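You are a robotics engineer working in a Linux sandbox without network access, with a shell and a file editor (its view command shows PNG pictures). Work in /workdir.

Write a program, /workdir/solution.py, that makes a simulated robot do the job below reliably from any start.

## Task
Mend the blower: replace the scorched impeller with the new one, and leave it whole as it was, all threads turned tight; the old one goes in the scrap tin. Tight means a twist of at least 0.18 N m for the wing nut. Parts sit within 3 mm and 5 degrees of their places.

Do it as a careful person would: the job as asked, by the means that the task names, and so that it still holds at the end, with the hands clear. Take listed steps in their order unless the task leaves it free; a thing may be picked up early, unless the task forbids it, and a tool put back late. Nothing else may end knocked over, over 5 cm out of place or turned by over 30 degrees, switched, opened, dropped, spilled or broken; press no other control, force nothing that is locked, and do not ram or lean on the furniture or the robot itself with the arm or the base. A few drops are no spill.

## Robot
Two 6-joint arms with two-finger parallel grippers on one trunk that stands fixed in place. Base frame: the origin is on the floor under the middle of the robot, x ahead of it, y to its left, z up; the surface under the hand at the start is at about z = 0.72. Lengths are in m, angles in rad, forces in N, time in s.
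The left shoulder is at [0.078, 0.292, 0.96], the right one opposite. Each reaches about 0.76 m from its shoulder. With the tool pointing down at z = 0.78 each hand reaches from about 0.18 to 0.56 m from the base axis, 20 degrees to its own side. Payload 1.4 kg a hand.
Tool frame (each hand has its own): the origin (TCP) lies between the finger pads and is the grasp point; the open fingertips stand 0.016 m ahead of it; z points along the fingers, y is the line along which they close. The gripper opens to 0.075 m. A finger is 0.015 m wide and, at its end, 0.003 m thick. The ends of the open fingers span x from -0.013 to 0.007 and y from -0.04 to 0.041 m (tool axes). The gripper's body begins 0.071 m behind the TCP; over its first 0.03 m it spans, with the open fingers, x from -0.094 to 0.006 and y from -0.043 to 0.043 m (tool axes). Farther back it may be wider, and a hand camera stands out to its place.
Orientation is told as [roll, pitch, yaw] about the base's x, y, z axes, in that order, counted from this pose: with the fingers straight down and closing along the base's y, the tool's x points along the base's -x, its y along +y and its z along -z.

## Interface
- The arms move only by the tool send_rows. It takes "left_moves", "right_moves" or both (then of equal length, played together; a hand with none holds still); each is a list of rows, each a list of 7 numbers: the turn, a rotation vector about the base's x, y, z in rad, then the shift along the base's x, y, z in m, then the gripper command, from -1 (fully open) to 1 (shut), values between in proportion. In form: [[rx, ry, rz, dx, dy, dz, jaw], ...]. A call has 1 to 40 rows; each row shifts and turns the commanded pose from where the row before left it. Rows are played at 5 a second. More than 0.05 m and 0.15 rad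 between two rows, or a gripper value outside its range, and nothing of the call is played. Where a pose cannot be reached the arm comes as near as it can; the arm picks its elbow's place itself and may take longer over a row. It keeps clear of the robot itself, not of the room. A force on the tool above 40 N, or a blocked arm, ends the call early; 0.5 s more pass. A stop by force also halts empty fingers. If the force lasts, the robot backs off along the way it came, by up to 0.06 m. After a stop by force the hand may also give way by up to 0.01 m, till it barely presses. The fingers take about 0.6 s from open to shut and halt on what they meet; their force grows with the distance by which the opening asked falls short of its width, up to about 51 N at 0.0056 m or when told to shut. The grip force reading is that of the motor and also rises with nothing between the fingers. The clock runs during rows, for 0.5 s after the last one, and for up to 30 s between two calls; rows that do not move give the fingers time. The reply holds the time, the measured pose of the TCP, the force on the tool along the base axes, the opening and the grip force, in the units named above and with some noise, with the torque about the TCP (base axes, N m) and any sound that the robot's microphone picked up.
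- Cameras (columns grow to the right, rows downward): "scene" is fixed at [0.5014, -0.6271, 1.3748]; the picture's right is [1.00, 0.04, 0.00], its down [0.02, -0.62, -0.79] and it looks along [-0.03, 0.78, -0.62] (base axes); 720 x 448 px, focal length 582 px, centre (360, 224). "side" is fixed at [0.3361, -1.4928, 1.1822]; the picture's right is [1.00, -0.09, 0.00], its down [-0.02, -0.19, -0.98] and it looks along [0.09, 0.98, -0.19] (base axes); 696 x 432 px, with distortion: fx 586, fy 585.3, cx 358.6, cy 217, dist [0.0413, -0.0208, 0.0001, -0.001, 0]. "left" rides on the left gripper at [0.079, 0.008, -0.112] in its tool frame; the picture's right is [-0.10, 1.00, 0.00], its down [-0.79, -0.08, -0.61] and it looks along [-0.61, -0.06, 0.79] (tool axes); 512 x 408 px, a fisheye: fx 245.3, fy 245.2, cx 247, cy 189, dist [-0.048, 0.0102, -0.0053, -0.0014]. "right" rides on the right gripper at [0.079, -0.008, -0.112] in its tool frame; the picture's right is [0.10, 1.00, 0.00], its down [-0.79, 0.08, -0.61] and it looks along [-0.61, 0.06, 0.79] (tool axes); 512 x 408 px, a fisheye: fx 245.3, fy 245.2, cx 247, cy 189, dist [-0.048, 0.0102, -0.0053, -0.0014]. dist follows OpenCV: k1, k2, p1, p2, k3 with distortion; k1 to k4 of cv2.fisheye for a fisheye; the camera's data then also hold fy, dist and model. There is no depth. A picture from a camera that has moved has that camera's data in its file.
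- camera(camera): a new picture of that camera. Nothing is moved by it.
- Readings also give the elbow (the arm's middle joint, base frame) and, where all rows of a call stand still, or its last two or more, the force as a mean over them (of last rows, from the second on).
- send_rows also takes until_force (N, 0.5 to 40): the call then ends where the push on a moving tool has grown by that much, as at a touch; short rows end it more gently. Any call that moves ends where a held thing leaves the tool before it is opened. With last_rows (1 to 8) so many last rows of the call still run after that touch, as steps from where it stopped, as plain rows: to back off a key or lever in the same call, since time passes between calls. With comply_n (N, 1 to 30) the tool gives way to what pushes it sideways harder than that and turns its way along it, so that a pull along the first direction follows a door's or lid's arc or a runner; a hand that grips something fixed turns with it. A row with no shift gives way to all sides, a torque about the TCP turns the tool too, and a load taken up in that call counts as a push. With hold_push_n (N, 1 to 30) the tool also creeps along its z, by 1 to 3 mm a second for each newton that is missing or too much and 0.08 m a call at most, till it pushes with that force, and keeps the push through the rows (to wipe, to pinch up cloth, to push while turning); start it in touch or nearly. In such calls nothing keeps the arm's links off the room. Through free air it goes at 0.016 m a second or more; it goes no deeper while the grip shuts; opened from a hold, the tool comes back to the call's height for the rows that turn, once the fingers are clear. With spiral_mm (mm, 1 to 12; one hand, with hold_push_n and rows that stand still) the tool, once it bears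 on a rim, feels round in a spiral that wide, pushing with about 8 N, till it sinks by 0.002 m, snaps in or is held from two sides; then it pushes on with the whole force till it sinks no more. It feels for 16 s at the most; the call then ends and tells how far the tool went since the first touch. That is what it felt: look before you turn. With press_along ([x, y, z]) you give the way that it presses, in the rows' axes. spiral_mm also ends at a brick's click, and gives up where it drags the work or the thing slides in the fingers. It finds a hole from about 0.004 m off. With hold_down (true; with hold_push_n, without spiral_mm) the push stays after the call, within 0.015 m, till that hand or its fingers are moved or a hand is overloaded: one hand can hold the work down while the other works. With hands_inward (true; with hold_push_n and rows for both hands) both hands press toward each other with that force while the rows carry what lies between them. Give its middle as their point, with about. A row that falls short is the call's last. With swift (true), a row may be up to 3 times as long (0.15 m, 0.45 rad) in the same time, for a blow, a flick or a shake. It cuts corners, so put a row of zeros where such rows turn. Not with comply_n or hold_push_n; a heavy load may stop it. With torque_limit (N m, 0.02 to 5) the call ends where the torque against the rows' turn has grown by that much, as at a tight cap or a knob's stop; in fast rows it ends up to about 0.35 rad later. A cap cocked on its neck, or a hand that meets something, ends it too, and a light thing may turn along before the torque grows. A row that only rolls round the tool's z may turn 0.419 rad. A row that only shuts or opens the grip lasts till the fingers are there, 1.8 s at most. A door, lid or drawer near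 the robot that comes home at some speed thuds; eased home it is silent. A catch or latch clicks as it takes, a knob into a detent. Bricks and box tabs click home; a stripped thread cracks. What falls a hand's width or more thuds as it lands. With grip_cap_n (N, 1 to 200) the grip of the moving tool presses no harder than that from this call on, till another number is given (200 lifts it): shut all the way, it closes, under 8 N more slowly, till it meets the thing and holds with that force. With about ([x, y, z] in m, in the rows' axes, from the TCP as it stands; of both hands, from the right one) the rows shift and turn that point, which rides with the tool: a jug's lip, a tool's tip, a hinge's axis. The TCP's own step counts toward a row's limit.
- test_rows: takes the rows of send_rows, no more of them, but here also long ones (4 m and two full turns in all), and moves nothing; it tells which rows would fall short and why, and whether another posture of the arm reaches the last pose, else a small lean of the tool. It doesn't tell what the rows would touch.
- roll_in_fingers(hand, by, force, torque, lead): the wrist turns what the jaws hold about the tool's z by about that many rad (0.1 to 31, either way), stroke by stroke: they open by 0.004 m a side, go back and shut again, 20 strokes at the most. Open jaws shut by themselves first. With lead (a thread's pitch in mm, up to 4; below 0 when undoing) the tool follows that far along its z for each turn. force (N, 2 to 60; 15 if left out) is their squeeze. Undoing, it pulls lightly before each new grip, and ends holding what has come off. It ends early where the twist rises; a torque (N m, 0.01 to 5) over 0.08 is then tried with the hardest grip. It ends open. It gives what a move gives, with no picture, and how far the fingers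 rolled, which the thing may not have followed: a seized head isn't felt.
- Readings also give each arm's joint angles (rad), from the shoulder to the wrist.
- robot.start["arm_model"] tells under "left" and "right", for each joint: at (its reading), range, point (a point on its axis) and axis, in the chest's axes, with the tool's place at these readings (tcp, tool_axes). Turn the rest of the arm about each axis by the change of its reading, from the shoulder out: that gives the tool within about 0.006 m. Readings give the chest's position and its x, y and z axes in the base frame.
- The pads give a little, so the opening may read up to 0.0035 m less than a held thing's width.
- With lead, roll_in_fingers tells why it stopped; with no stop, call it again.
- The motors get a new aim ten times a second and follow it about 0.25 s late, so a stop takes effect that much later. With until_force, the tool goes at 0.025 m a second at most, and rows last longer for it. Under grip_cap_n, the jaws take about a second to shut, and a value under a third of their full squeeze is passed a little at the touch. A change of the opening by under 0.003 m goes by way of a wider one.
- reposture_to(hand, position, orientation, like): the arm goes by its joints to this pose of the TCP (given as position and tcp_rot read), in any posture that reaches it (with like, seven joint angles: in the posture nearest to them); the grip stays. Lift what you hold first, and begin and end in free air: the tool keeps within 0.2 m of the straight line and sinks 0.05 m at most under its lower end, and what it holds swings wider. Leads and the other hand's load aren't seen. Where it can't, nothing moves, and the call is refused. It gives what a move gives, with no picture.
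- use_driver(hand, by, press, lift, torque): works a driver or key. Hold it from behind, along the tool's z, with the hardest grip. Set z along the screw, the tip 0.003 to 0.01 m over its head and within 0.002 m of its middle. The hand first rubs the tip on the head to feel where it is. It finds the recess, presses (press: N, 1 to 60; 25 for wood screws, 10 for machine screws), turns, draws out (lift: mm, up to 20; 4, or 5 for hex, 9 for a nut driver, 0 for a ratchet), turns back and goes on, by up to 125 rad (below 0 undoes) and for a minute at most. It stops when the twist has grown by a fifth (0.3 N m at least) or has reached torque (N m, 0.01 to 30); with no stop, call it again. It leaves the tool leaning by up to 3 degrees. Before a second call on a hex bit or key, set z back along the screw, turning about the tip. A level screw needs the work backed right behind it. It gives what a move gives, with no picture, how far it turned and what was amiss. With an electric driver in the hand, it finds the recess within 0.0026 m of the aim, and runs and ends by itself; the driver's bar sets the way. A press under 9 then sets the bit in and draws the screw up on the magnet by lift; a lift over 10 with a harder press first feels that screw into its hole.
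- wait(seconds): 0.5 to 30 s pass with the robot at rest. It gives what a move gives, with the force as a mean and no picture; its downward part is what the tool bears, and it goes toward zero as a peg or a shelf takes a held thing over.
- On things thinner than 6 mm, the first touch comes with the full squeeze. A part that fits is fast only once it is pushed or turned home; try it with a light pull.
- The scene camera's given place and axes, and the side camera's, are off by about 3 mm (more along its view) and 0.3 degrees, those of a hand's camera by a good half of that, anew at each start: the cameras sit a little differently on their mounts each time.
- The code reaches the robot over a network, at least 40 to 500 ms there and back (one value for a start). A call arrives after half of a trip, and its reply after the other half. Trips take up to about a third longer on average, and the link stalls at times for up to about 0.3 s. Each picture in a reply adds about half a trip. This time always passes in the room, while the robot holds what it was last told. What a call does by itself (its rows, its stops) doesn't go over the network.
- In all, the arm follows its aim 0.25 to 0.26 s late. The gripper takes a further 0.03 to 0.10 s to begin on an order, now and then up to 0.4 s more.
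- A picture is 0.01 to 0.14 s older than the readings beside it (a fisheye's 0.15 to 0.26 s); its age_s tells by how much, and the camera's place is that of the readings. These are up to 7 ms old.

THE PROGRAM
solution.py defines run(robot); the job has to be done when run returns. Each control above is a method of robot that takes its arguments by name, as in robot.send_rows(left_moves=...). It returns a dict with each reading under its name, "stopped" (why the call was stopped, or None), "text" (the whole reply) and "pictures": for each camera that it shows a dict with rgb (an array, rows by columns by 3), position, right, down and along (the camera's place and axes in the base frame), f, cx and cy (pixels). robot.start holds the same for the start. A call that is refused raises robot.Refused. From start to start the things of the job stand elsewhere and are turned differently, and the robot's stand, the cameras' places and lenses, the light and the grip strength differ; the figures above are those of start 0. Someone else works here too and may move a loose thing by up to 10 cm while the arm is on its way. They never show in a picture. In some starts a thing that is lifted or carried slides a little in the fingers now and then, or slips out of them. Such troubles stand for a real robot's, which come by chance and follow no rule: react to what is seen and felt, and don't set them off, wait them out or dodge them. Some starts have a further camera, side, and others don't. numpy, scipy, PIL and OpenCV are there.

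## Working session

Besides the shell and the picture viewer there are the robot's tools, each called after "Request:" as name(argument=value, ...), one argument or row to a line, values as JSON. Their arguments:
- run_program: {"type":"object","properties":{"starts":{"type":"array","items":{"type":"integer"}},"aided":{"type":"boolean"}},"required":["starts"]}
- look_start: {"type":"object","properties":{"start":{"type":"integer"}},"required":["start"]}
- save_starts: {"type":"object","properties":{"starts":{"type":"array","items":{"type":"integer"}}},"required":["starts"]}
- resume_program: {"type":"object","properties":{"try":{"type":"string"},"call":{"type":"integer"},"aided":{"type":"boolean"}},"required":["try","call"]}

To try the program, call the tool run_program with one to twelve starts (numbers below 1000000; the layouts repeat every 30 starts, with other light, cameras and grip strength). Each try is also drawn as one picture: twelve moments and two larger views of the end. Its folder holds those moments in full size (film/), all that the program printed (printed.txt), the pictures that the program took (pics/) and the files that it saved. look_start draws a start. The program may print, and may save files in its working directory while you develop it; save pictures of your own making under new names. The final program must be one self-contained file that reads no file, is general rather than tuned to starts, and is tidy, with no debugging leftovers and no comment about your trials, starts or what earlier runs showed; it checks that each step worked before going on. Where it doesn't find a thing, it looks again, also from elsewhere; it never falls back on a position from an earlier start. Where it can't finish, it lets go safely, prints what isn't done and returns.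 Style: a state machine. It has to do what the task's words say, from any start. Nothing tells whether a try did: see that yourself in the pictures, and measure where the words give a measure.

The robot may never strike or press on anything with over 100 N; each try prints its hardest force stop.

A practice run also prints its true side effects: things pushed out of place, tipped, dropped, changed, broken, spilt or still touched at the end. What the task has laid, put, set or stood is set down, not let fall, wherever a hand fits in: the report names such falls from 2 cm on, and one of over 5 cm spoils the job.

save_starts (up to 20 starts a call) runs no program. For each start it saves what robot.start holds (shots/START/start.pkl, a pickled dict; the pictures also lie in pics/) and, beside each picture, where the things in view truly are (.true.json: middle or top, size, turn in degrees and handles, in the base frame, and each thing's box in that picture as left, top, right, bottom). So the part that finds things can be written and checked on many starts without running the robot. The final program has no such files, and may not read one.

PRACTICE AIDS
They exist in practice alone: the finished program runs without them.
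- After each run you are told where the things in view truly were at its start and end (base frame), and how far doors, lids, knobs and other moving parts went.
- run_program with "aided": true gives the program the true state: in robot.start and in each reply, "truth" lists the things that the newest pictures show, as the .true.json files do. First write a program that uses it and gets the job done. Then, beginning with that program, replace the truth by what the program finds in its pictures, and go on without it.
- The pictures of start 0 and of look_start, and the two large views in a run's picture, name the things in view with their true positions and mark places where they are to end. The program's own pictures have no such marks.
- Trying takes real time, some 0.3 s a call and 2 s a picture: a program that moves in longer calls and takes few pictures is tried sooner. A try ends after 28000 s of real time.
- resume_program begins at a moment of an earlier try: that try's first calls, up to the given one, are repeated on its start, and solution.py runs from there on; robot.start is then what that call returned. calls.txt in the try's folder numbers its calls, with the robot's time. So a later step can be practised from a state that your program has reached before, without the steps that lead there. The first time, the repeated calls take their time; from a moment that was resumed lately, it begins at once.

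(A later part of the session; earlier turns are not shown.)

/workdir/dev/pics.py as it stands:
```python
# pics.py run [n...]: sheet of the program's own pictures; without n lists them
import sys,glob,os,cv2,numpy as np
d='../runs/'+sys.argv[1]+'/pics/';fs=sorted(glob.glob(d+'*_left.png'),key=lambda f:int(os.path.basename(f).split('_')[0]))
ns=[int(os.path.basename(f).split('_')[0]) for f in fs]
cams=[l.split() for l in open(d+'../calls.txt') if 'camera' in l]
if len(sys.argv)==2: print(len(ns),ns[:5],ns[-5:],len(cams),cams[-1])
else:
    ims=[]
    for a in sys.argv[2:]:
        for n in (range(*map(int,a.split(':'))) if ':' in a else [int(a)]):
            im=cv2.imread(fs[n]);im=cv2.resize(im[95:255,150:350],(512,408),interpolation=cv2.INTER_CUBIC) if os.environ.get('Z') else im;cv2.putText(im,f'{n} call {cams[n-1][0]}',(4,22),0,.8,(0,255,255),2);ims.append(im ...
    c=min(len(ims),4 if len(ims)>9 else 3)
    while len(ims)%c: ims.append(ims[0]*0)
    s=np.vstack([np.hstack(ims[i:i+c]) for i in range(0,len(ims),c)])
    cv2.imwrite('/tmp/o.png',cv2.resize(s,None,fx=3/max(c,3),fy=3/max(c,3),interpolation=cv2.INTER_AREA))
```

```bash
cd /workdir/src; cat 0_head.txt a_geom.py d_things.py e_table.py h_job.py
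```

```text
"""Mends the blower: the scorched impeller goes into the scrap tin and the new one takes its place.

The left arm does the work, guided by its own camera. The blower is also its yardstick: every view
of it corrects what is known of the arm's errors. Heights are felt, and each step is checked.
"""

from collections import namedtuple
from contextlib import suppress
from itertools import product

import cv2
import numpy as np

cv2.setNumThreads(1)
UP = np.array([0.0, 0.0, 1.0])
TOOL_DOWN = np.diag([-1.0, 1.0, -1.0])
TIP = np.array([0.0015, 0, 0.016])


# ---------------------------------------------------------------- rigid motions

def rot(vector):
    return cv2.Rodrigues(np.array(vector, float))[0]


def rotvec(R):
    sine = np.array([R[2, 1] - R[1, 2], R[0, 2] - R[2, 0], R[1, 0] - R[0, 1]]) / 2
    if np.trace(R) > 2.9999:
        return sine
    return cv2.Rodrigues(np.ascontiguousarray(R))[0].ravel()


def orthonormal(R):
    u, _, vt = np.linalg.svd(R)
    return u @ vt


def frame(R, position):
    T = np.eye(4)
    T[:3, :3], T[:3, 3] = R, position
    return T


def shift(x, y, z):
    return frame(np.eye(3), [x, y, z])


def flat(x, y, z, yaw):
    return frame(rot(UP * yaw), [x, y, z])


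def inv(T):
    return frame(T[:3, :3].T, -T[:3, :3].T @ T[:3, 3])


def carry(T, points):
    return np.asarray(points, float) @ T[:3, :3].T + T[:3, 3]


def exp6(x):
    return frame(rot(x[:3]), x[3:])


def log6(T):
    return np.r_[rotvec(T[:3, :3]), T[:3, 3]]


def heading(T):
    return np.arctan2(T[1, 0], T[0, 0])


def towards(angle):
    return np.array([np.cos(angle), np.sin(angle), 0.0])


def slant(T):
    return np.arccos(np.clip(T[2, 2], -1, 1))


def wrap(angle, period=2 * np.pi):
    return (angle + period / 2) % period - period / 2


def first(pair):
    return pair[0]


def norm(v):
    return float(np.linalg.norm(v))


def cross(a, b):
    return a[..., [1, 2, 0]] * b[..., [2, 0, 1]] - a[..., [2, 0, 1]] * b[..., [1, 2, 0]]


def above(T, height):
    return shift(0, 0, height) @ T


def levelled(T):
    return flat(*T[:3, 3], heading(T))


def turned(T, point, angle):
    """A pose turned about the upright line through a point."""
    return flat(*point, angle) @ shift(*-point) @ T


def apart(A, B):
    return norm((A - B)[:2, 3])


def hand_at(point, yaw, lean):
    """The tool's pose with its fingertips at a point; a positive lean lowers the camera's side."""
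    R = rot(UP * yaw) @ rot([0, -lean, 0]) @ TOOL_DOWN
    return frame(R, point - R @ TIP)


def tool_yaw(T):
    return np.arctan2(-T[0, 1], T[1, 1])


# ---------------------------------------------------------------- the things of the job

TABLE = 0.72
STUD, STUD_TOP, SHAFT_TOP, FREE_NUT, PITCH = 0.072, 0.084, 0.062, 0.082, 0.001

Grip = namedtuple('Grip', 'turn height ledge width opening')
Grip.__doc__ = """The hand's yaw and the fingertips' height on a part, the height of a face that they can feel
for (or None), the part's width there and the opening to come with."""


class Thing:
    """What a thing looks like: shapes to fit, and bodies that show in its colour from afar."""

    def __init__(self, name, shapes, colour, period, bodies=None):
        self.name, self.shapes, self.colour, self.period = name, shapes, colour, period
        self.bodies = bodies or [shape.corners for shape in shapes if shape.colour]
        self.corners = np.vstack([shape.corners for shape in shapes])
        self.half = abs(self.corners).max(0)
        self.state, self.pose, self.may_tilt = 'loose', None, False

    def alike(self, pose):
        """The poses that look the same as this one, which is the first."""
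        return [pose @ flat(0, 0, 0, turn) for turn in np.arange(0, 6.28, self.period)]

    def distance(self, pose, points):
        """How far points are from the box that holds the thing in this pose."""
        return np.linalg.norm(np.maximum(abs(carry(inv(pose), points)) - self.half, 0), axis=-1)

    def same_way(self, pose, other):
        """The pose that looks like the one, and is turned most like the other."""
        return max(self.alike(pose), key=lambda pose: np.cos(heading(pose) - heading(other)))


class Part(Thing):
    """A thing that is handled.

    Its pose counts from the blower while it is 'fitted', from the camera while it is 'held',
    and from the base while it is 'loose'.
    """

    def __init__(self, name, shapes, colour, period, home, grip, bodies=None):
        super().__init__(name, shapes, colour, period, bodies)
        self.home, self.grip, self.may_tilt = home, grip, colour != 'grey'
        self.state, self.pose, self.spot = 'fitted', home, None


def make_blower():
    base, block = Box(0, 0.008, 0.105, 0.062, 'dark'), Box(0.007, 0.0435, 0.0852, 0.0453, 'blue')
    outlet = Placed(shift(0, -0.017, 0), Box(0.04, 0.068, 0.03, 0.013))
    shapes = [base, block, Drum(0.04, 0.069, 0.041), Rim(0.07, 0.0422, 'light'), Rim(0.07, -0.036, 'light'),
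              *around(2, 0, Placed(flat(0, 0.07, 0, np.pi / 2), outlet)),
              *around(2, STUD, Drum(0.04, 0.069, 0.007), Rim(0.07, 0.0078, 'light'), Drum(0.07, STUD_TOP, 0.002))]
    return Thing('blower', shapes, 'blue or black', np.pi, [base.corners, Box(0, 0.074, 0.085, 0.044).corners])


def make_tin():
    rim, bowl = Box(0.031, 0.034, 0.075, 0.06, 'orange'), Box(0, 0.031, 0.069, 0.054, 'orange')
    return Thing('scrap tin', [rim, bowl], 'red', np.pi, [np.vstack([rim.corners, bowl.corners])])


def make_nut(side):
    shapes = [Drum(0, 0.009, 0.007), Box(0.004, 0.018, 0.017, 0.002)]
    tops = [Rim(0.009, 0.007, None).corners]
    for x, edge in product((-1, 1), ([(0.006, 0.009), (0.012, 0.018)], [(0.012, 0.018), (0.016, 0.018)])):
        tops.append(np.array([[x * r, y, z] for r, z in edge for y in (-0.0015, 0.0015)]))
    return Part('wing nut', shapes, 'grey', np.pi, shift(side * STUD, 0, 0.076),
                Grip(0, 0.0022, 0, 0.013, 0.034), tops)


def make_guard():
    strap, top = Box(0, 0.002, 0.084, 0.011, 'any'), Rim(0.021, 0.029, 'grey')
    shapes = [strap, Drum(0, 0.021, 0.029, 'any'), top, *around(2, STUD, Rim(0.002, -0.003, 'any'))]
    bodies = [top.corners] + [end.corners for end in around(2, 0.057, Box(0, 0.002, 0.027, 0.011))]
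    return Part('finger guard', shapes, 'grey', np.pi, shift(0, 0, 0.074),
                Grip(np.pi / 2, 0.0045, 0.002, 0.0577, 0.075), bodies)


def make_cover():
    shapes = [Box(0.0005, 0.0035, 0.0855, 0.0442, 'blue'), Drum(0.004, 0.018, 0.026),
              *around(2, STUD, Rim(0.004, -0.003, 'any'))]
    return Part('fan cover', shapes, 'blue', np.pi, shift(0, 0, 0.07),
                Grip(np.pi / 2, 0.006, 0.004, 0.0514, 0.072))


def make_impeller(name, colour, edge, ledge):
    shapes = [Drum(0, 0.003, 0.032, edge), Drum(0.003, 0.039, 0.0075, edge), Rim(0.039, 0.0075, 'light'),
              *around(8, 0.0195, Box(0.003, 0.018, 0.012, 0.0012, edge), Box(0.0175, 0.0185, 0.01, 0.001, 'light'))]
    return Part(name, shapes, colour, np.pi / 4, shift(0, 0, 0.047), Grip(0, 0.027, ledge, 0.0142, 0.04))


def search(picture, thing, middle, reach, alone=False):
    """Where the thing may stand within reach of a middle, level with it: (score, pose), the best first."""
    size, found = max(thing.half[:2]), []
    turns = [flat(0, 0, 0, yaw) for yaw in np.arange(0, thing.period - 0.01, np.pi / 12)]
    for score, rough in matches(picture, thing.bodies, thing.colour, middle, reach, size / 16, turns, alone):
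        if score < 0.3:
            break
        turns = [flat(0, 0, 0, heading(rough) + yaw) for yaw in np.linspace(-0.24, 0.24, 9)]
        found.append(matches(picture, thing.bodies, thing.colour, rough[:3, 3], size / 2, size / 36, turns)[0])
    return sorted(found, key=first, reverse=True)


def doubt(tilt, yaw, place, height):
    return np.diag(np.array([tilt, tilt, yaw, place, place, height]) ** 2)


# ---------------------------------------------------------------- room on the table

TRAVEL = TABLE + 0.112
HAND = 0.001 * np.array([[x, side * y, z] for side in (-1, 1) for x, y, z in (
    (0, 30, 16), (-53, 40, -50), (-94, 0, -71), (-94, 43, -71), (-94, 43, -110), (-45, 43, -90), (100, 25, -100))])
BLOWER_BOXES = [Box(0, 0.008, 0.105, 0.062), Box(0, 0.084, 0.086, 0.046), Box(0, 0.096, 0.03, 0.03),
                *around(2, 0, Placed(shift(0.017, 0.07, 0), Box(0.04, 0.07, 0.015, 0.031)))]


def copies(points, places, yaws):
    """Points turned by each of the yaws and moved to each of the places."""
    (x, y, z), cos, sin = points.T, np.cos(yaws)[:, None], np.sin(yaws)[:, None]
    return np.stack([cos * x - sin * y, sin * x + cos * y, z + 0 * cos], -1) + places[:, None]


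class Table:
    """A map of the bare table top, with the leaflet that stands on it."""

    CELL = 0.005

    def __init__(self, pictures, blower):
        self.places, self.blower = level_grid([0.42, 0.25, TABLE], 0.6, self.CELL), blower
        bare = np.zeros(self.places.shape[:2], np.uint8)
        for picture in pictures:
            rgb, seen = picture.from_above(self.places)
            bare |= seen & (share(rgb, 'wood') > 0.5)
        bare = cv2.morphologyEx(bare, cv2.MORPH_OPEN, disc(1))
        _, patches, sizes, _ = cv2.connectedComponentsWithStats(bare)
        if len(sizes) < 2:
            raise Trouble('there is no bare table in sight')
        bare = np.uint8(patches == 1 + sizes[1:, cv2.CC_STAT_AREA].argmax())
        top = cv2.fillConvexPoly(0 * bare, cv2.convexHull(cv2.findNonZero(bare)), 1)
        self.room, self.inland = (cv2.distanceTransform(free, cv2.DIST_L2, 5) * self.CELL for free in (bare, top))
        self.beam = Thing('robot\'s cross-beam', [Box(-0.12, 0.12, 0.12, 0.43, 'dark')], 'grey', np.pi)
        self.beam.pose = shift(0.04, 0, TABLE + 0.11)
        self.leaflet = Thing('leaflet', [Box(-0.15, 0.15, 0.21, 0.04, 'light')], 'grey', 2 * np.pi)
        self.leaflet.pose = self.leaflet_foot(np.float32(bare)) @ frame(rot([-0.47, 0, 0]), [0, 0.007, 0.113])

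    def leaflet_foot(self, bare):
        """The pose of the leaflet's foot: a covered oblong with bare table before it and at its ends."""
        found = []
        for yaw in np.radians(np.arange(0, 360, 3)):
            x, y, _ = (level_grid([0, 0, 0], 0.27, self.CELL) @ rot(UP * yaw)).transpose(2, 0, 1)
            inside = (abs(x) < 0.205) & (abs(y) < 0.092)
            front, ends = (abs(x) < 0.205) & (abs(y + 0.11) < 0.01), (abs(abs(x) - 0.225) < 0.01) & (abs(y) < 0.092)
            kernel = np.float32(front / front.sum() + ends / ends.sum() - 4 * inside / inside.sum())
            scores = cv2.filter2D(bare, -1, kernel, borderType=cv2.BORDER_CONSTANT)
            scores *= (self.places - self.blower.pose[:3, 3]) @ towards(yaw + np.pi / 2) > 0.15
            found.append((scores.max(), flat(*self.places.reshape(-1, 3)[scores.argmax()], yaw)))
        return max(found, key=first)[1]

    def least(self, distances, places):
        """The least of a map's values over each row of places."""
        return sample(distances, (places - self.places[0, 0])[..., 1::-1] / self.CELL).min(-1)

    def hand_room(self, hands):
        """How well each row of points on a hand keeps clear of the leaflet, the blower and the robot."""
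        leaflet, blower, beam = (thing.distance(thing.pose, hands).min(-1)
                                 for thing in (self.leaflet, self.blower, self.beam))
        room = np.minimum(leaflet, 0.06) + 2 * np.minimum(leaflet - 0.025, 0) + np.minimum(blower, 0.03)
        return np.where((beam < 0.03) | (leaflet <= 0), -1, room)

    def finger_room(self, pose, opening):
        """How far the open hand stays from the blower; below zero where it would meet it."""
        edges = np.linspace(FINGER[:, None], FINGER[None], 5).reshape(-1, 3) + [0, opening / 2, 0]
        points = carry(inv(self.blower.pose) @ pose, np.vstack([edges, edges * [1, -1, 1], HAND[HAND[:, 2] < -0.06]]))
        return min(np.maximum(box.corners.min(0) - points, points - box.corners.max(0)).max(1).min()
                   for box in BLOWER_BOXES)

    def headroom(self, places):
        """How far a hand that travels over these places stays from the leaflet, measured from its axis."""
        return self.leaflet.distance(self.leaflet.pose, places * [1, 1, 0] + TRAVEL * UP)

    def spot_for(self, part, base, taken):
        """The best pose to set a part down in, clear of the (thing, pose) pairs that are taken."""
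        places = self.places[::2, ::2][self.room[::2, ::2] > 0.01]
        places = places[(abs(np.linalg.norm((places - base)[:, :2], axis=1) - 0.36) < 0.13) & (places[:, 0] > 0.22)]
        if not len(places):
            raise Trouble('there is no bare table in reach')
        rolls = np.tile([0, -0.4, 0.4, -0.8, 0.8, -1.2, 1.2], len(places))
        places = np.repeat(places, 7, 0)
        yaws = np.arctan2(places[:, 1] - base[1], places[:, 0] - base[0]) + rolls
        outline = np.array(list(product(np.linspace(-1, 1, 9), np.linspace(-1, 1, 5), [0])))
        covered = copies(outline * np.maximum(part.half, 0.02), places, yaws - part.grip.turn)
        room = np.min([self.least(self.room, covered)]
                      + [thing.distance(pose, covered).min(1) for thing, pose in taken], 0)
        hands = copies(carry(hand_at(part.grip.height * UP, 0, 0.3), HAND), places, yaws)
        offsets = places - self.blower.pose[:3, 3]
        way = places[:, None] - np.linspace(0, 0.7, 6)[:, None] * offsets[:, None]
        score = (3 * np.minimum(room, 0.03) + 2 * self.hand_room(hands) + np.minimum(self.headroom(way).min(1), 0.14)
                 + 0.3 * np.minimum(self.least(self.inland, covered), 0.08)
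                 + 1.5 * np.minimum(self.beam.distance(self.beam.pose, way).min(1), 0.17)
                 - 0.04 * np.linalg.norm(offsets, axis=1) - 0.006 * abs(rolls))
        best = np.argmax(score - (room < 0.006))
        if room[best] < 0.006:
            raise Trouble(f'there is no room for the {part.name}')
        return flat(*places[best], yaws[best] - part.grip.turn)


# ---------------------------------------------------------------- the job

class Job:
    """The state machine; each state is a method that returns the next one, and trouble leads to `recover`."""

    TRIES = 7

    def __init__(self, robot):
        self.link = Link(robot)
        self.arm = Arm(self.link, 'left')
        self.eyes = eyes = Eyes(self.arm)
        self.hand = Hand(self.arm, eyes)
        self.spanner = Spanner(self.arm, eyes, self.hand)
        stack = [eyes.cover, eyes.guard, *eyes.nuts]
        self.steps = ([(part, 'on the table') for part in stack[::-1]] + [(eyes.old, 'in the tin')]
                      + [(part, 'on the blower') for part in [eyes.new] + stack])
        self.state, self.failures, self.prepared = self.make_room, 0, False

    def run(self):
        while self.state:
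            self.advance()

    def advance(self):
        try:
            self.state = self.state()
        except (Trouble, ValueError, cv2.error) as trouble:
            print(f'Trouble: {trouble}.')
            self.failures += 1
            self.state = self.recover if self.failures < self.TRIES else self.give_up

    def make_room(self):
        idle = Arm(self.link, 'right')
        idle.go(hand_at(idle.base + [0.16, 0, TABLE + 0.245], 0, 0))
        return self.calibrate

    def calibrate(self):
        self.arm.calibration.forget()
        self.prepared, self.spanner.trim = False, 0.0
        self.eyes.find_blower()
        self.hand.feel_cover()
        return self.survey

    def survey(self):
        self.eyes.survey()
        self.prepared = True
        return self.take

    def take(self):
        part, place = self.steps[0]
        if part not in self.eyes.nuts:
            self.hand.pick(part)
        elif part.state == 'loose':
            self.spanner.pick(part)
        elif place == 'on the table':
            self.spanner.undo(part)
        return self.deliver

    def deliver(self):
        part, place = self.steps[0]
        if place == 'on the table':
            self.hand.set_down(part)
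        elif place == 'in the tin':
            self.hand.scrap(part)
        elif part in self.eyes.nuts:
            if part.state == 'held':
                self.spanner.start(part)
            self.spanner.tighten(part)
        else:
            self.hand.fit(part)
        return self.check

    def check(self):
        (part, place), eyes = self.steps[0], self.eyes
        if place == 'on the table':
            eyes.find(part)
        elif place == 'in the tin':
            eyes.find(part)
            if not eyes.in_tin(part):
                raise Trouble(f'the {part.name} lies beside the tin')
        elif part not in eyes.nuts:
            if not eyes.in_place(part):
                raise Trouble(f'the {part.name} does not sit in its place')
            part.state, part.pose = 'fitted', part.home
        return self.step_done

    def step_done(self):
        (part, place), self.failures = self.steps.pop(0), 0
        print(f'Done: the {part.name} is {place}.')
        return self.take if self.steps else self.finish

    def recover(self):
        """Gets the hand clear; after repeated trouble a part is gripped anew, or the arm calibrated anew."""
        eyes, hand, part = self.eyes, self.hand, self.eyes.held()
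        if part in eyes.nuts and self.spanner.stays_on(part):
            part = None
        if part and not hand.holds():
            part.state, part.pose = 'loose', levelled(eyes.where(part))
        elif part:
            hand.rise(0.03)
            if self.failures % 2 == 0:
                hand.set_down(part)
            return self.look_again
        hand.withdraw()
        anew = not self.prepared or (self.failures == 3 and eyes.cover.state == 'fitted')
        return self.calibrate if anew else self.look_again

    def look_again(self):
        (part, place), eyes = self.steps[0], self.eyes
        pictures = [picture for picture in eyes.views_of(eyes.blower) if eyes.see_blower(picture)]
        if not pictures:
            eyes.find_blower()
            eyes.survey()
        if place == 'in the tin':
            eyes.seek(eyes.tin, pictures)
        if part.state == 'loose':
            eyes.seek(part, pictures)
        if place == 'in the tin' and eyes.in_tin(part):
            return self.step_done
        return self.deliver if part.state == 'held' else self.take

    def give_up(self):
        part = self.eyes.held()
        for put in (self.hand.set_down, self.hand.set_down_here):
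            if part and part.state == 'held' and self.hand.holds():
                with suppress(Trouble):
                    put(part)
        with suppress(Trouble):
            self.hand.withdraw()
        for part, place in self.steps:
            print(f'Not done: the {part.name} is not {place}.')
        return self.finish

    def finish(self):
        with suppress(Trouble):
            self.arm.travel(hand_at(self.arm.base + [0.22, 0, TABLE + 0.27], 0, 0), TRAVEL + 0.03)


def run(robot):
    Job(robot).run()
```

```bash
cd /workdir/src; cat g_hand.py
```

```text
# ---------------------------------------------------------------- handling parts

TIP_CORNER = np.array([0.005, 0, 0.016])
PECKS = [(0, 0), (0, 0)] + [(radius * np.cos(angle), radius * np.sin(angle)) for radius in (0.0022, 0.004)
                            for angle in np.radians([0, 180, 60, 240, 120, 300])]


class Hand:
    """Picks parts up, sets them down and fits them."""

    def __init__(self, arm, eyes):
        self.arm, self.eyes, self.width = arm, eyes, 0.0
        self.tried = []

    def feel_cover(self):
        """Touches the cover, which tells where the fingertips are in the camera's view."""
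        arm, eyes = self.arm, self.eyes
        corners = [np.array([x, y, 0.074]) for x in (-0.051, 0.051) for y in (-0.03, 0.03)]
        corner = min(corners, key=lambda corner: norm(carry(eyes.blower.pose, corner) - arm.base))
        arm.follow([0.02])
        for height in (0.03, 0.012):
            point = carry(eyes.blower.pose, corner)
            goal = hand_at(point, arm.bearing(point), 0.3)
            self.eyes.travel(above(goal, height))
            eyes.see_blower()
        met = arm.descend(goal)
        if met is None or met > 0.008 or not eyes.see_blower():
            raise Trouble('the cover was not felt where it was seen')
        arm.calibration.feel(TIP_CORNER, 0.074)
        arm.go(above(goal, 0.03))

    def easiest(self, poses):
        """Of several poses of the tool, the one in reach with the most room and the least roll."""
        poses = [pose for pose in poses if self.arm.reaches(pose) and self.arm.reaches(above(pose, 0.03), 0)]
        if not poses:
            return None
        room = self.eyes.table.hand_room(np.array([carry(pose, HAND) for pose in poses]))
        best = np.argmax(room - 0.01 * abs(np.array([self.arm.roll(pose) for pose in poses])))
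        return poses[best] if room[best] > -0.5 else None

    def stance(self, part):
        """A part's pose, taken as level unless it is clearly tilted."""
        pose = self.eyes.where(part)
        return levelled(pose) if slant(pose) < 0.09 else pose

    def drawback(self, part, goal):
        """How much speaks against a grip on a wing nut: the blower close by, and tries like it that have failed."""
        if part not in self.eyes.nuts:
            return 0
        tries = sum(apart(goal, pose) < 0.02 and norm(rotvec((inv(goal) @ pose)[:3, :3])) < 0.3 for pose in self.tried)
        return max(0.004 - self.eyes.table.finger_room(goal, part.grip.opening), 0) + 0.008 * tries

    def grip_for(self, part, leans):
        """The tool's pose for a grip, in the part's axes: the first in reach that has the least drawback."""
        pose, choices = self.stance(part), []
        askews = (0, -0.25, 0.25, -0.45, 0.45) if part in self.eyes.nuts else (0,)
        for lean, askew in product((*leans, 0.1, 0.5, -0.1, 0.7, -0.35, 0.9), askews):
            grip = hand_at(part.grip.height * UP, part.grip.turn + askew, lean)
            goal = self.easiest([alike @ grip for alike in part.alike(pose)])
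            if goal is not None:
                choices.append((self.drawback(part, goal), inv(pose) @ goal))
                if choices[-1][0] == 0:
                    break
        if not choices:
            raise Trouble(f'the {part.name} is out of reach')
        return min(choices, key=first)[1]

    def approach(self, part, leans):
        """Brings the open fingers just above a part, following it if it has moved; returns the grip's pose."""
        self.arm.follow([part.grip.opening])
        grip, height = self.grip_for(part, leans), 0.06
        for _ in range(6):
            self.eyes.travel(above(self.stance(part) @ grip, height))
            moved = self.eyes.find(part)
            goal = self.stance(part) @ grip
            turn = wrap(tool_yaw(goal) - tool_yaw(self.arm.pose()))
            if height < 0.03 and moved < 0.005 and abs(turn) < 0.2 and self.arm.reaches(goal, 0.003):
                return goal
            grip, height = self.grip_for(part, leans), 0.06 if moved > 0.015 else 0.021
        raise Trouble(f'the {part.name} could not be followed')

    def close_in(self, part, goal):
        """Lowers the open fingers round a part; returns whether it is then seen between them."""
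        arm, grip = self.arm, part.grip
        arm.go(above(goal, 0.014), step=0.01)
        arm.settle(above(goal, 0.014))
        if grip.ledge is not None:
            gap = carry(goal, TIP_CORNER)[2] - self.eyes.where(part)[2, 3] - grip.ledge
            met = arm.descend(above(goal, -gap))
            if met is None or met > 0.011:
                raise Trouble(f'the {part.name} was not felt where it was seen')
            goal = above(goal, met)
            if part.state == 'loose':
                part.pose = above(part.pose, met)
        level = self.eyes.where(part)[2, 3]
        arm.go(goal, step=0.008)
        if grip.ledge is None and norm(arm.miss()) > 0.006 + 0.004 * arm.stretch(goal):
            raise Trouble(f'the fingers met something at the {part.name}')
        arm.settle(goal)
        moved = self.eyes.find(part)
        if part.state == 'loose':
            self.eyes.set_height(part, level)
        return moved < 0.005

    def pick(self, part, leans=(0.2, 0.35, 0.5)):
        for _ in range(2):
            self.tried.append(self.approach(part, leans))
            if self.close_in(part, self.tried[-1]):
                break
            self.rise(0.04)
        else:
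            raise Trouble(f'the {part.name} has moved')
        if abs(self.arm.shut() - part.grip.width) > 0.003:
            raise Trouble(f'the grip on the {part.name} missed')
        self.tried.clear()
        self.take_over(part)
        self.lift(part, 0.045)

    def take_over(self, part):
        """Notes that a part now moves with the hand, midway between the fingers."""
        local = inv(self.arm.pose()) @ self.eyes.where(part)
        local[1, 3] -= carry(local, part.grip.height * UP)[1]
        part.state, part.pose, self.width = 'held', inv(self.arm.calibration.seat) @ local, self.arm.read('width')

    def holds(self):
        return abs(self.arm.read('width') - self.width) < 0.004

    def lift(self, part, height):
        arm, start = self.arm, self.arm.pose()
        arm.go(arm.nearest(above(start, height)), step=0.008)
        if not self.holds():
            raise Trouble(f'the {part.name} did not come along')
        if arm.miss()[2] < -0.015:
            arm.go(start, step=0.008)
            self.let_go(part)
            raise Trouble(f'the {part.name} is stuck')
        self.eyes.look()

    def rise(self, height):
        self.arm.go(self.arm.nearest(above(self.arm.pose(), height)), step=0.015)

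    def withdraw(self):
        """Opens the fingers and rises clear of everything."""
        here = self.arm.nearest(self.arm.pose(), 0)
        self.arm.follow([here, min(self.arm.read('width') + 0.03, 0.075)])
        self.rise(max(0.02, TRAVEL + 0.016 - here[2, 3]))

    def holding(self, part, pose):
        """The tool's pose that puts the held part in this one."""
        return pose @ inv(self.arm.calibration.seat @ part.pose)

    def putting(self, part, pose):
        """The tool's pose that puts the held part in this pose, the same way round if that is feasible."""
        goals = [self.holding(part, alike) for alike in part.alike(pose)]
        goal = self.easiest(goals[:1] if part.period > 1 else goals)
        goal = self.easiest(goals) if goal is None else goal
        if goal is None:
            raise Trouble(f'the place for the {part.name} is out of reach')
        return goal

    def let_go(self, part, wider=0.02):
        """Eases the push on a held part that rests on something, and opens the fingers."""
        arm = self.arm
        here = arm.pose()
        arm.follow([here, here])
        part.state, part.pose = 'loose', self.eyes.where(part)
        arm.follow([min(arm.read('width') + wider, 0.075)])

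    def set_down(self, part):
        arm, spot = self.arm, self.eyes.spot_for(part)
        if part in self.eyes.nuts:
            spot = spot @ flat(0, 0, 0, -wrap(tool_yaw(self.holding(part, np.eye(4))), np.pi) / 2)
        self.eyes.travel(above(self.putting(part, spot), 0.04))
        self.eyes.look()
        met = arm.descend(self.putting(part, spot), 0.016)
        if met is None or met > 0.014 or not self.holds():
            self.eyes.shunned.append((part, spot))
            part.spot = None
            raise Trouble(f'the {part.name} did not come to rest on the table')
        self.let_go(part)
        self.rise(0.06)

    def set_down_here(self, part):
        """Lowers a held part on whatever is below it."""
        if self.arm.descend(above(self.arm.pose(), TABLE - self.eyes.where(part)[2, 3]), 0.016) is None:
            raise Trouble(f'there is nothing under the {part.name}')
        self.let_go(part)

    def over_tin(self, part):
        """The tool's pose that rests the held part in the tin, tilted as little as the arm's reach allows."""
        middle = self.eyes.tin.pose[:3, 3]
        bearing = self.arm.bearing(middle)
        upright = self.holding(part, np.eye(4))
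        sideways = flat(0, 0, 0, bearing - np.pi / 2 - tool_yaw(upright))
        for inset, tilt in product((0.012, 0.024), np.arange(0.2, 0.86, 0.05)):
            pose = frame(rot(-tilt * towards(bearing + np.pi / 2)), middle - inset * tilt / 0.7 * towards(bearing))
            pose = pose @ sideways
            goal = self.holding(part, above(pose, TABLE + 0.004 - carry(pose, part.corners)[:, 2].min()))
            if self.arm.reaches(goal, 0.012) and self.arm.reaches(above(goal, 0.05)):
                return goal
        raise Trouble('the scrap tin is out of reach')

    def scrap(self, part):
        arm = self.arm
        for _ in range(3):
            self.eyes.travel(above(self.over_tin(part), 0.05))
            if self.eyes.find(self.eyes.tin) < 0.015:
                break
        goal = self.over_tin(part)
        arm.go(above(goal, 0.04), step=0.015)
        met = arm.descend(goal, 0.024)
        if met is None or met > 0.018 or not self.holds():
            raise Trouble(f'the {part.name} did not come to rest in the tin')
        self.let_go(part, 0.016)
        part.pose = flat(*part.pose[:2, 3], TABLE + 0.004, 0)
        arm.go(shift(*-0.04 * arm.pose()[:3, 2] + 0.02 * UP) @ arm.pose(), step=0.015)

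    def fit(self, part):
        """Lowers a held part into its place on the blower, trying beside it where it does not go in."""
        arm, eyes = self.arm, self.eyes
        clear = 0.03 if part is eyes.new else 0.019
        self.eyes.travel(above(self.putting(part, eyes.blower.pose @ part.home), clear + 0.025))
        if not eyes.see_blower():
            raise Trouble('the blower is not where it was')
        for x, y in PECKS:
            for step in (0.012, 0.004):
                goal = self.putting(part, eyes.blower.pose @ shift(y, x, 0) @ part.home)
                arm.go(above(goal, clear), step=step)
                if step > 0.01:
                    eyes.see_blower()
            arm.settle(above(goal, clear))
            arm.link.heard = ''
            met = arm.descend(goal)
            if part is eyes.new and met is not None and met < 0.008:
                arm.go(above(goal, met - 0.016), step=0.004, learn=False)
                met = arm.pose()[2, 3] - goal[2, 3] if 'snap' in arm.link.heard else None
            elif part is eyes.new and met is not None and met < 0.022:
                eyes.set_height(part, eyes.blower.pose[2, 3] + SHAFT_TOP)
            if not self.holds():
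                raise Trouble(f'the {part.name} slipped')
            if met is not None and met < 0.0045:
                self.let_go(part)
                self.rise(0.05)
                return
            arm.go(above(arm.pose(), 0.015), step=0.008)
        raise Trouble(f'the {part.name} does not go into its place')


# ---------------------------------------------------------------- turning wing nuts

class Spanner:
    """Turns wing nuts stroke by stroke; a nut's pose keeps count of its height and of its wings' way."""

    OPEN, TIGHT = 0.046, 0.4
    STROKES = [(np.pi, 0.3, 0.012), (np.pi / 2, 0.3, 0.012), (np.pi / 2, 0.4, 0.01), (np.pi / 2, 0.5, 0.004)]

    def __init__(self, arm, eyes, hand):
        self.arm, self.eyes, self.hand = arm, eyes, hand
        self.trim = 0.0

    def stroke_for(self, nut):
        """The longest stroke, and the hand's lean for it, that the arm reaches at a nut's stud."""
        foot = (self.eyes.blower.pose @ nut.home)[:3, 3]
        bearing = self.arm.bearing(foot)
        for span, lean, margin in self.STROKES:
            ends = product((bearing - span / 2 - 0.06, bearing + span / 2 + 0.06), (foot, foot + 0.02 * UP))
            if all(self.arm.reaches(hand_at(point, yaw, lean), margin) for yaw, point in ends):
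                return span, lean
        raise Trouble('a wing nut is out of reach')

    def swing(self, nut, angle, rise, step, **options):
        """Turns the hand about a nut's stud; returns whether a torque limit stopped it."""
        stud, start = (self.eyes.blower.pose @ nut.home)[:3, 3], self.arm.goal
        poses = [above(turned(start, stud, angle * s), rise * s) for s in easing(abs(angle) / step)]
        with suppress(Slip):
            return self.arm.follow(poses, swift=step > 0.15, **options)
        return False

    def note(self, nut, angle=0.0):
        """Counts a turn of a gripped nut, and takes its wings' way from the fingers' opening."""
        wings = tool_yaw(self.arm.pose()) + (np.pi / 2 if self.arm.read('width') > 0.02 else 0)
        height = np.clip(nut.pose[2, 3] + angle / (2 * np.pi) * PITCH, nut.home[2, 3], FREE_NUT)
        nut.pose = flat(*nut.home[:2, 3], height, wings - heading(self.eyes.blower.pose))

    def grip_pose(self, nut, way):
        """The tool's pose for a stroke: low on the boss, or on the wing tips and well above the strap's edge."""
        span, lean = self.stroke_for(nut)
        pose = self.eyes.where(nut)
        limit = self.arm.bearing(pose[:3, 3]) - way * (span / 2 + 0.06)
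        yaw = limit + way * (way * (heading(pose) - limit) % span)
        lowest = nut.home[2, 3] + nut.grip.height + 0.005 * abs(np.sin(yaw - heading(pose)))
        tips = max(lowest, nut.pose[2, 3] + 0.0014) + self.trim
        return hand_at(carry(self.eyes.blower.pose, [*nut.home[:2, 3], tips]), yaw, lean)

    def has_hold(self, nut):
        """Whether the fingers are on a nut's boss or on its wing tips."""
        width = self.arm.read('width')
        return abs(width - nut.grip.width) < 0.003 or abs(width - 0.033) < 0.004

    def grip(self, nut, way):
        """Takes hold of a nut on its stud, for a stroke that way."""
        arm, widths = self.arm, []
        for twist in (0, 0, np.pi / 4, np.pi / 4, np.pi / 4, np.pi / 4):
            goal, here = self.grip_pose(nut, way), arm.pose()
            arm.follow([here, self.OPEN])
            if apart(goal, here) > 0.015:
                for height in (0.05, 0.022):
                    self.eyes.travel(above(self.grip_pose(nut, way), height))
                    if not self.eyes.see_blower() and height > 0.03:
                        raise Trouble('the blower is not where it was')
                arm.go(above(self.grip_pose(nut, way), 0.004), step=0.008)
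            else:
                arm.follow([above(here, 0.002), above(here, 0.004)])
                self.swing(nut, arm.roll(goal) - arm.roll(here), goal[2, 3] - here[2, 3], 0.3)
            self.eyes.see_blower()
            goal = self.grip_pose(nut, way)
            arm.go(goal, step=0.004)
            arm.settle(goal)
            widths.append(arm.shut())
            if self.has_hold(nut):
                return self.note(nut)
            self.trim = np.clip(self.trim + 0.0008 * np.sign(widths[-1] - nut.grip.width), -0.0025, 0.0025)
            nut.pose = nut.pose @ flat(0, 0, 0, twist)
        if max(widths) < 0.008:
            nut.state, nut.pose, self.trim = 'loose', self.eyes.where(nut), 0.0
            raise Trouble('a wing nut is gone from its stud')
        raise Trouble('the fingers find no hold on a wing nut')

    def turn(self, nut, angle, step=0.13, **options):
        """Turns a gripped nut; returns whether a torque limit stopped it."""
        before = self.arm.roll(self.arm.pose())
        stopped = self.swing(nut, angle, angle / (2 * np.pi) * PITCH, step, **options)
        if nut.state == 'fitted':
            self.note(nut, self.arm.roll(self.arm.pose()) - before)
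        return stopped

    def room(self, nut, way):
        """How far the hand can still turn that way."""
        return self.stroke_for(nut)[0] / 2 - way * self.arm.roll(self.arm.goal)

    def comes_free(self):
        """Tries a gripped nut with a light pull."""
        here = self.arm.pose()
        with suppress(Slip):
            self.arm.go(above(here, 0.01), step=0.005, learn=False)
        if self.hand.holds() and self.arm.pose()[2, 3] - here[2, 3] > 0.005:
            return True
        self.arm.follow([here, here])
        return False

    def stays_on(self, nut):
        """Whether a nut that was in the hand stays on its stud; from then on it counts as fitted."""
        pose = inv(self.eyes.blower.pose) @ self.eyes.where(nut)
        if apart(pose, nut.home) > 0.007 or pose[2, 3] > FREE_NUT + 0.012 or (self.hand.holds() and self.comes_free()):
            return False
        nut.state, nut.pose = 'fitted', flat(*nut.home[:2, 3], FREE_NUT - PITCH / 2 * self.hand.holds(), heading(pose))
        return True

    def undo(self, nut):
        """Unscrews a nut and lifts it off."""
        for _ in range(int(9 * 2 * np.pi / self.stroke_for(nut)[0])):
            self.grip(nut, 1)
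            self.turn(nut, self.room(nut, 1), 0.13 if nut.pose[2, 3] < nut.home[2, 3] + 0.0003 else 0.3)
            if nut.pose[2, 3] > FREE_NUT - 0.0007 and self.has_hold(nut):
                self.hand.take_over(nut)
                if not self.stays_on(nut):
                    self.hand.lift(nut, 0.02)
                    return
        raise Trouble('a wing nut does not come off')

    def pick(self, nut):
        """Picks a nut up for its stud; one that needs an odd lean is only moved into the open."""
        lean = self.stroke_for(nut)[1]
        self.hand.pick(nut, [lean])
        if abs(np.arcsin(self.hand.holding(nut, np.eye(4))[2, 0]) + lean) > 0.25:
            self.hand.set_down(nut)
            raise Trouble('a wing nut was hard to get at, and has been moved into the open')

    def start(self, nut):
        """Sets a held nut on its stud and turns it till the thread takes."""
        arm, eyes, span = self.arm, self.eyes, self.stroke_for(nut)[0]

        def on_stud(x=0.0, y=0.0):
            stud = carry(eyes.blower.pose, [*nut.home[:2, 3], FREE_NUT])
            yaw = arm.bearing(stud) + span / 2
            upright = self.hand.holding(nut, np.eye(4))
            return flat(*stud, yaw) @ flat(x, y, 0, -tool_yaw(upright)) @ upright

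        self.eyes.travel(above(on_stud(), 0.035))
        if not eyes.see_blower():
            raise Trouble('the blower is not where it was')
        for x, y in PECKS:
            arm.go(above(on_stud(x, y), 0.011), step=0.01)
            eyes.see_blower()
            goal = on_stud(x, y)
            arm.go(above(goal, 0.006), step=0.004)
            arm.settle(above(goal, 0.006))
            met = arm.descend(goal, 0.004)
            if met is not None and -0.003 < met < 0.004:
                arm.follow([above(goal, min(met, 0.001) - 0.004)] * 2)
                self.turn(nut, -span)
                if self.stays_on(nut):
                    return
                self.swing(nut, span, 0.002, 0.3)
            else:
                arm.go(above(arm.pose(), 0.012), step=0.006)
            if not self.hand.holds():
                raise Trouble('a wing nut slipped')
        raise Trouble('a wing nut does not take its thread')

    def draws_tight(self, nut):
        """Turns a gripped nut on in short steps; returns whether two twists running show that it is tight."""
        twists = []
        while self.room(nut, -1) > 0 and (len(twists) < 2 or max(twists[-2:]) > 0.2):
            self.turn(nut, -0.12)
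            twists.append(abs(self.arm.read('moment')[2]))
            if len(twists) > 1 and min(twists[-2:]) >= self.TIGHT:
                return True
        return False

    def stroke_ends_tight(self, nut):
        while self.turn(nut, -self.room(nut, -1), torque_limit=0.2):
            if self.draws_tight(nut):
                return True
            if self.room(nut, -1) < 0.1:
                break
        return False

    def tighten(self, nut):
        """Screws a nut on till it is tight; a twist before the last turn counts only if new grips meet it too."""
        twists = 0
        for _ in range(int(9 * 2 * np.pi / self.stroke_for(nut)[0])):
            self.grip(nut, -1)
            twists = twists + 1 if self.stroke_ends_tight(nut) else 0
            if twists >= (1 if nut.pose[2, 3] < nut.home[2, 3] + PITCH / 8 else 3):
                break
            self.trim = min(self.trim + 0.001 * (twists > 0), 0.0025)
        else:
            raise Trouble('a wing nut does not get tight')
        if nut.pose[2, 3] > nut.home[2, 3] + 2 * PITCH:
            self.undo(nut)
            raise Trouble('a wing nut binds before it is down')
        print(f'The wing nut is tight, at a twist of {abs(self.arm.read("moment")[2]):.2f} N m.')
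        here = self.arm.pose()
        self.arm.follow([here, here, self.OPEN])
        self.hand.rise(0.04)
```

```bash
cd /workdir/dev; python pics.py 037_start82 63:66 68 69 73 74 76 78 ; cp /tmp/o.png /tmp/o1.png; python - <<'E'
import cv2
im=cv2.imread('../runs/037_start82/film/11_839s.png');print(im.shape)
a=cv2.imread('../runs/037_start82/film/09_576s.png')
h,w=im.shape[:2]
c=lambda im:cv2.resize(im[int(h*.25):int(h*.65),int(w*.40):int(w*.70)],None,fx=3.2,fy=3.2,interpolation=cv2.INTER_CUBIC)
import numpy as np
cv2.imwrite('/tmp/o2.png',np.hstack([c(a),c(im)]))
E
```

```text
(400, 640, 3)
```

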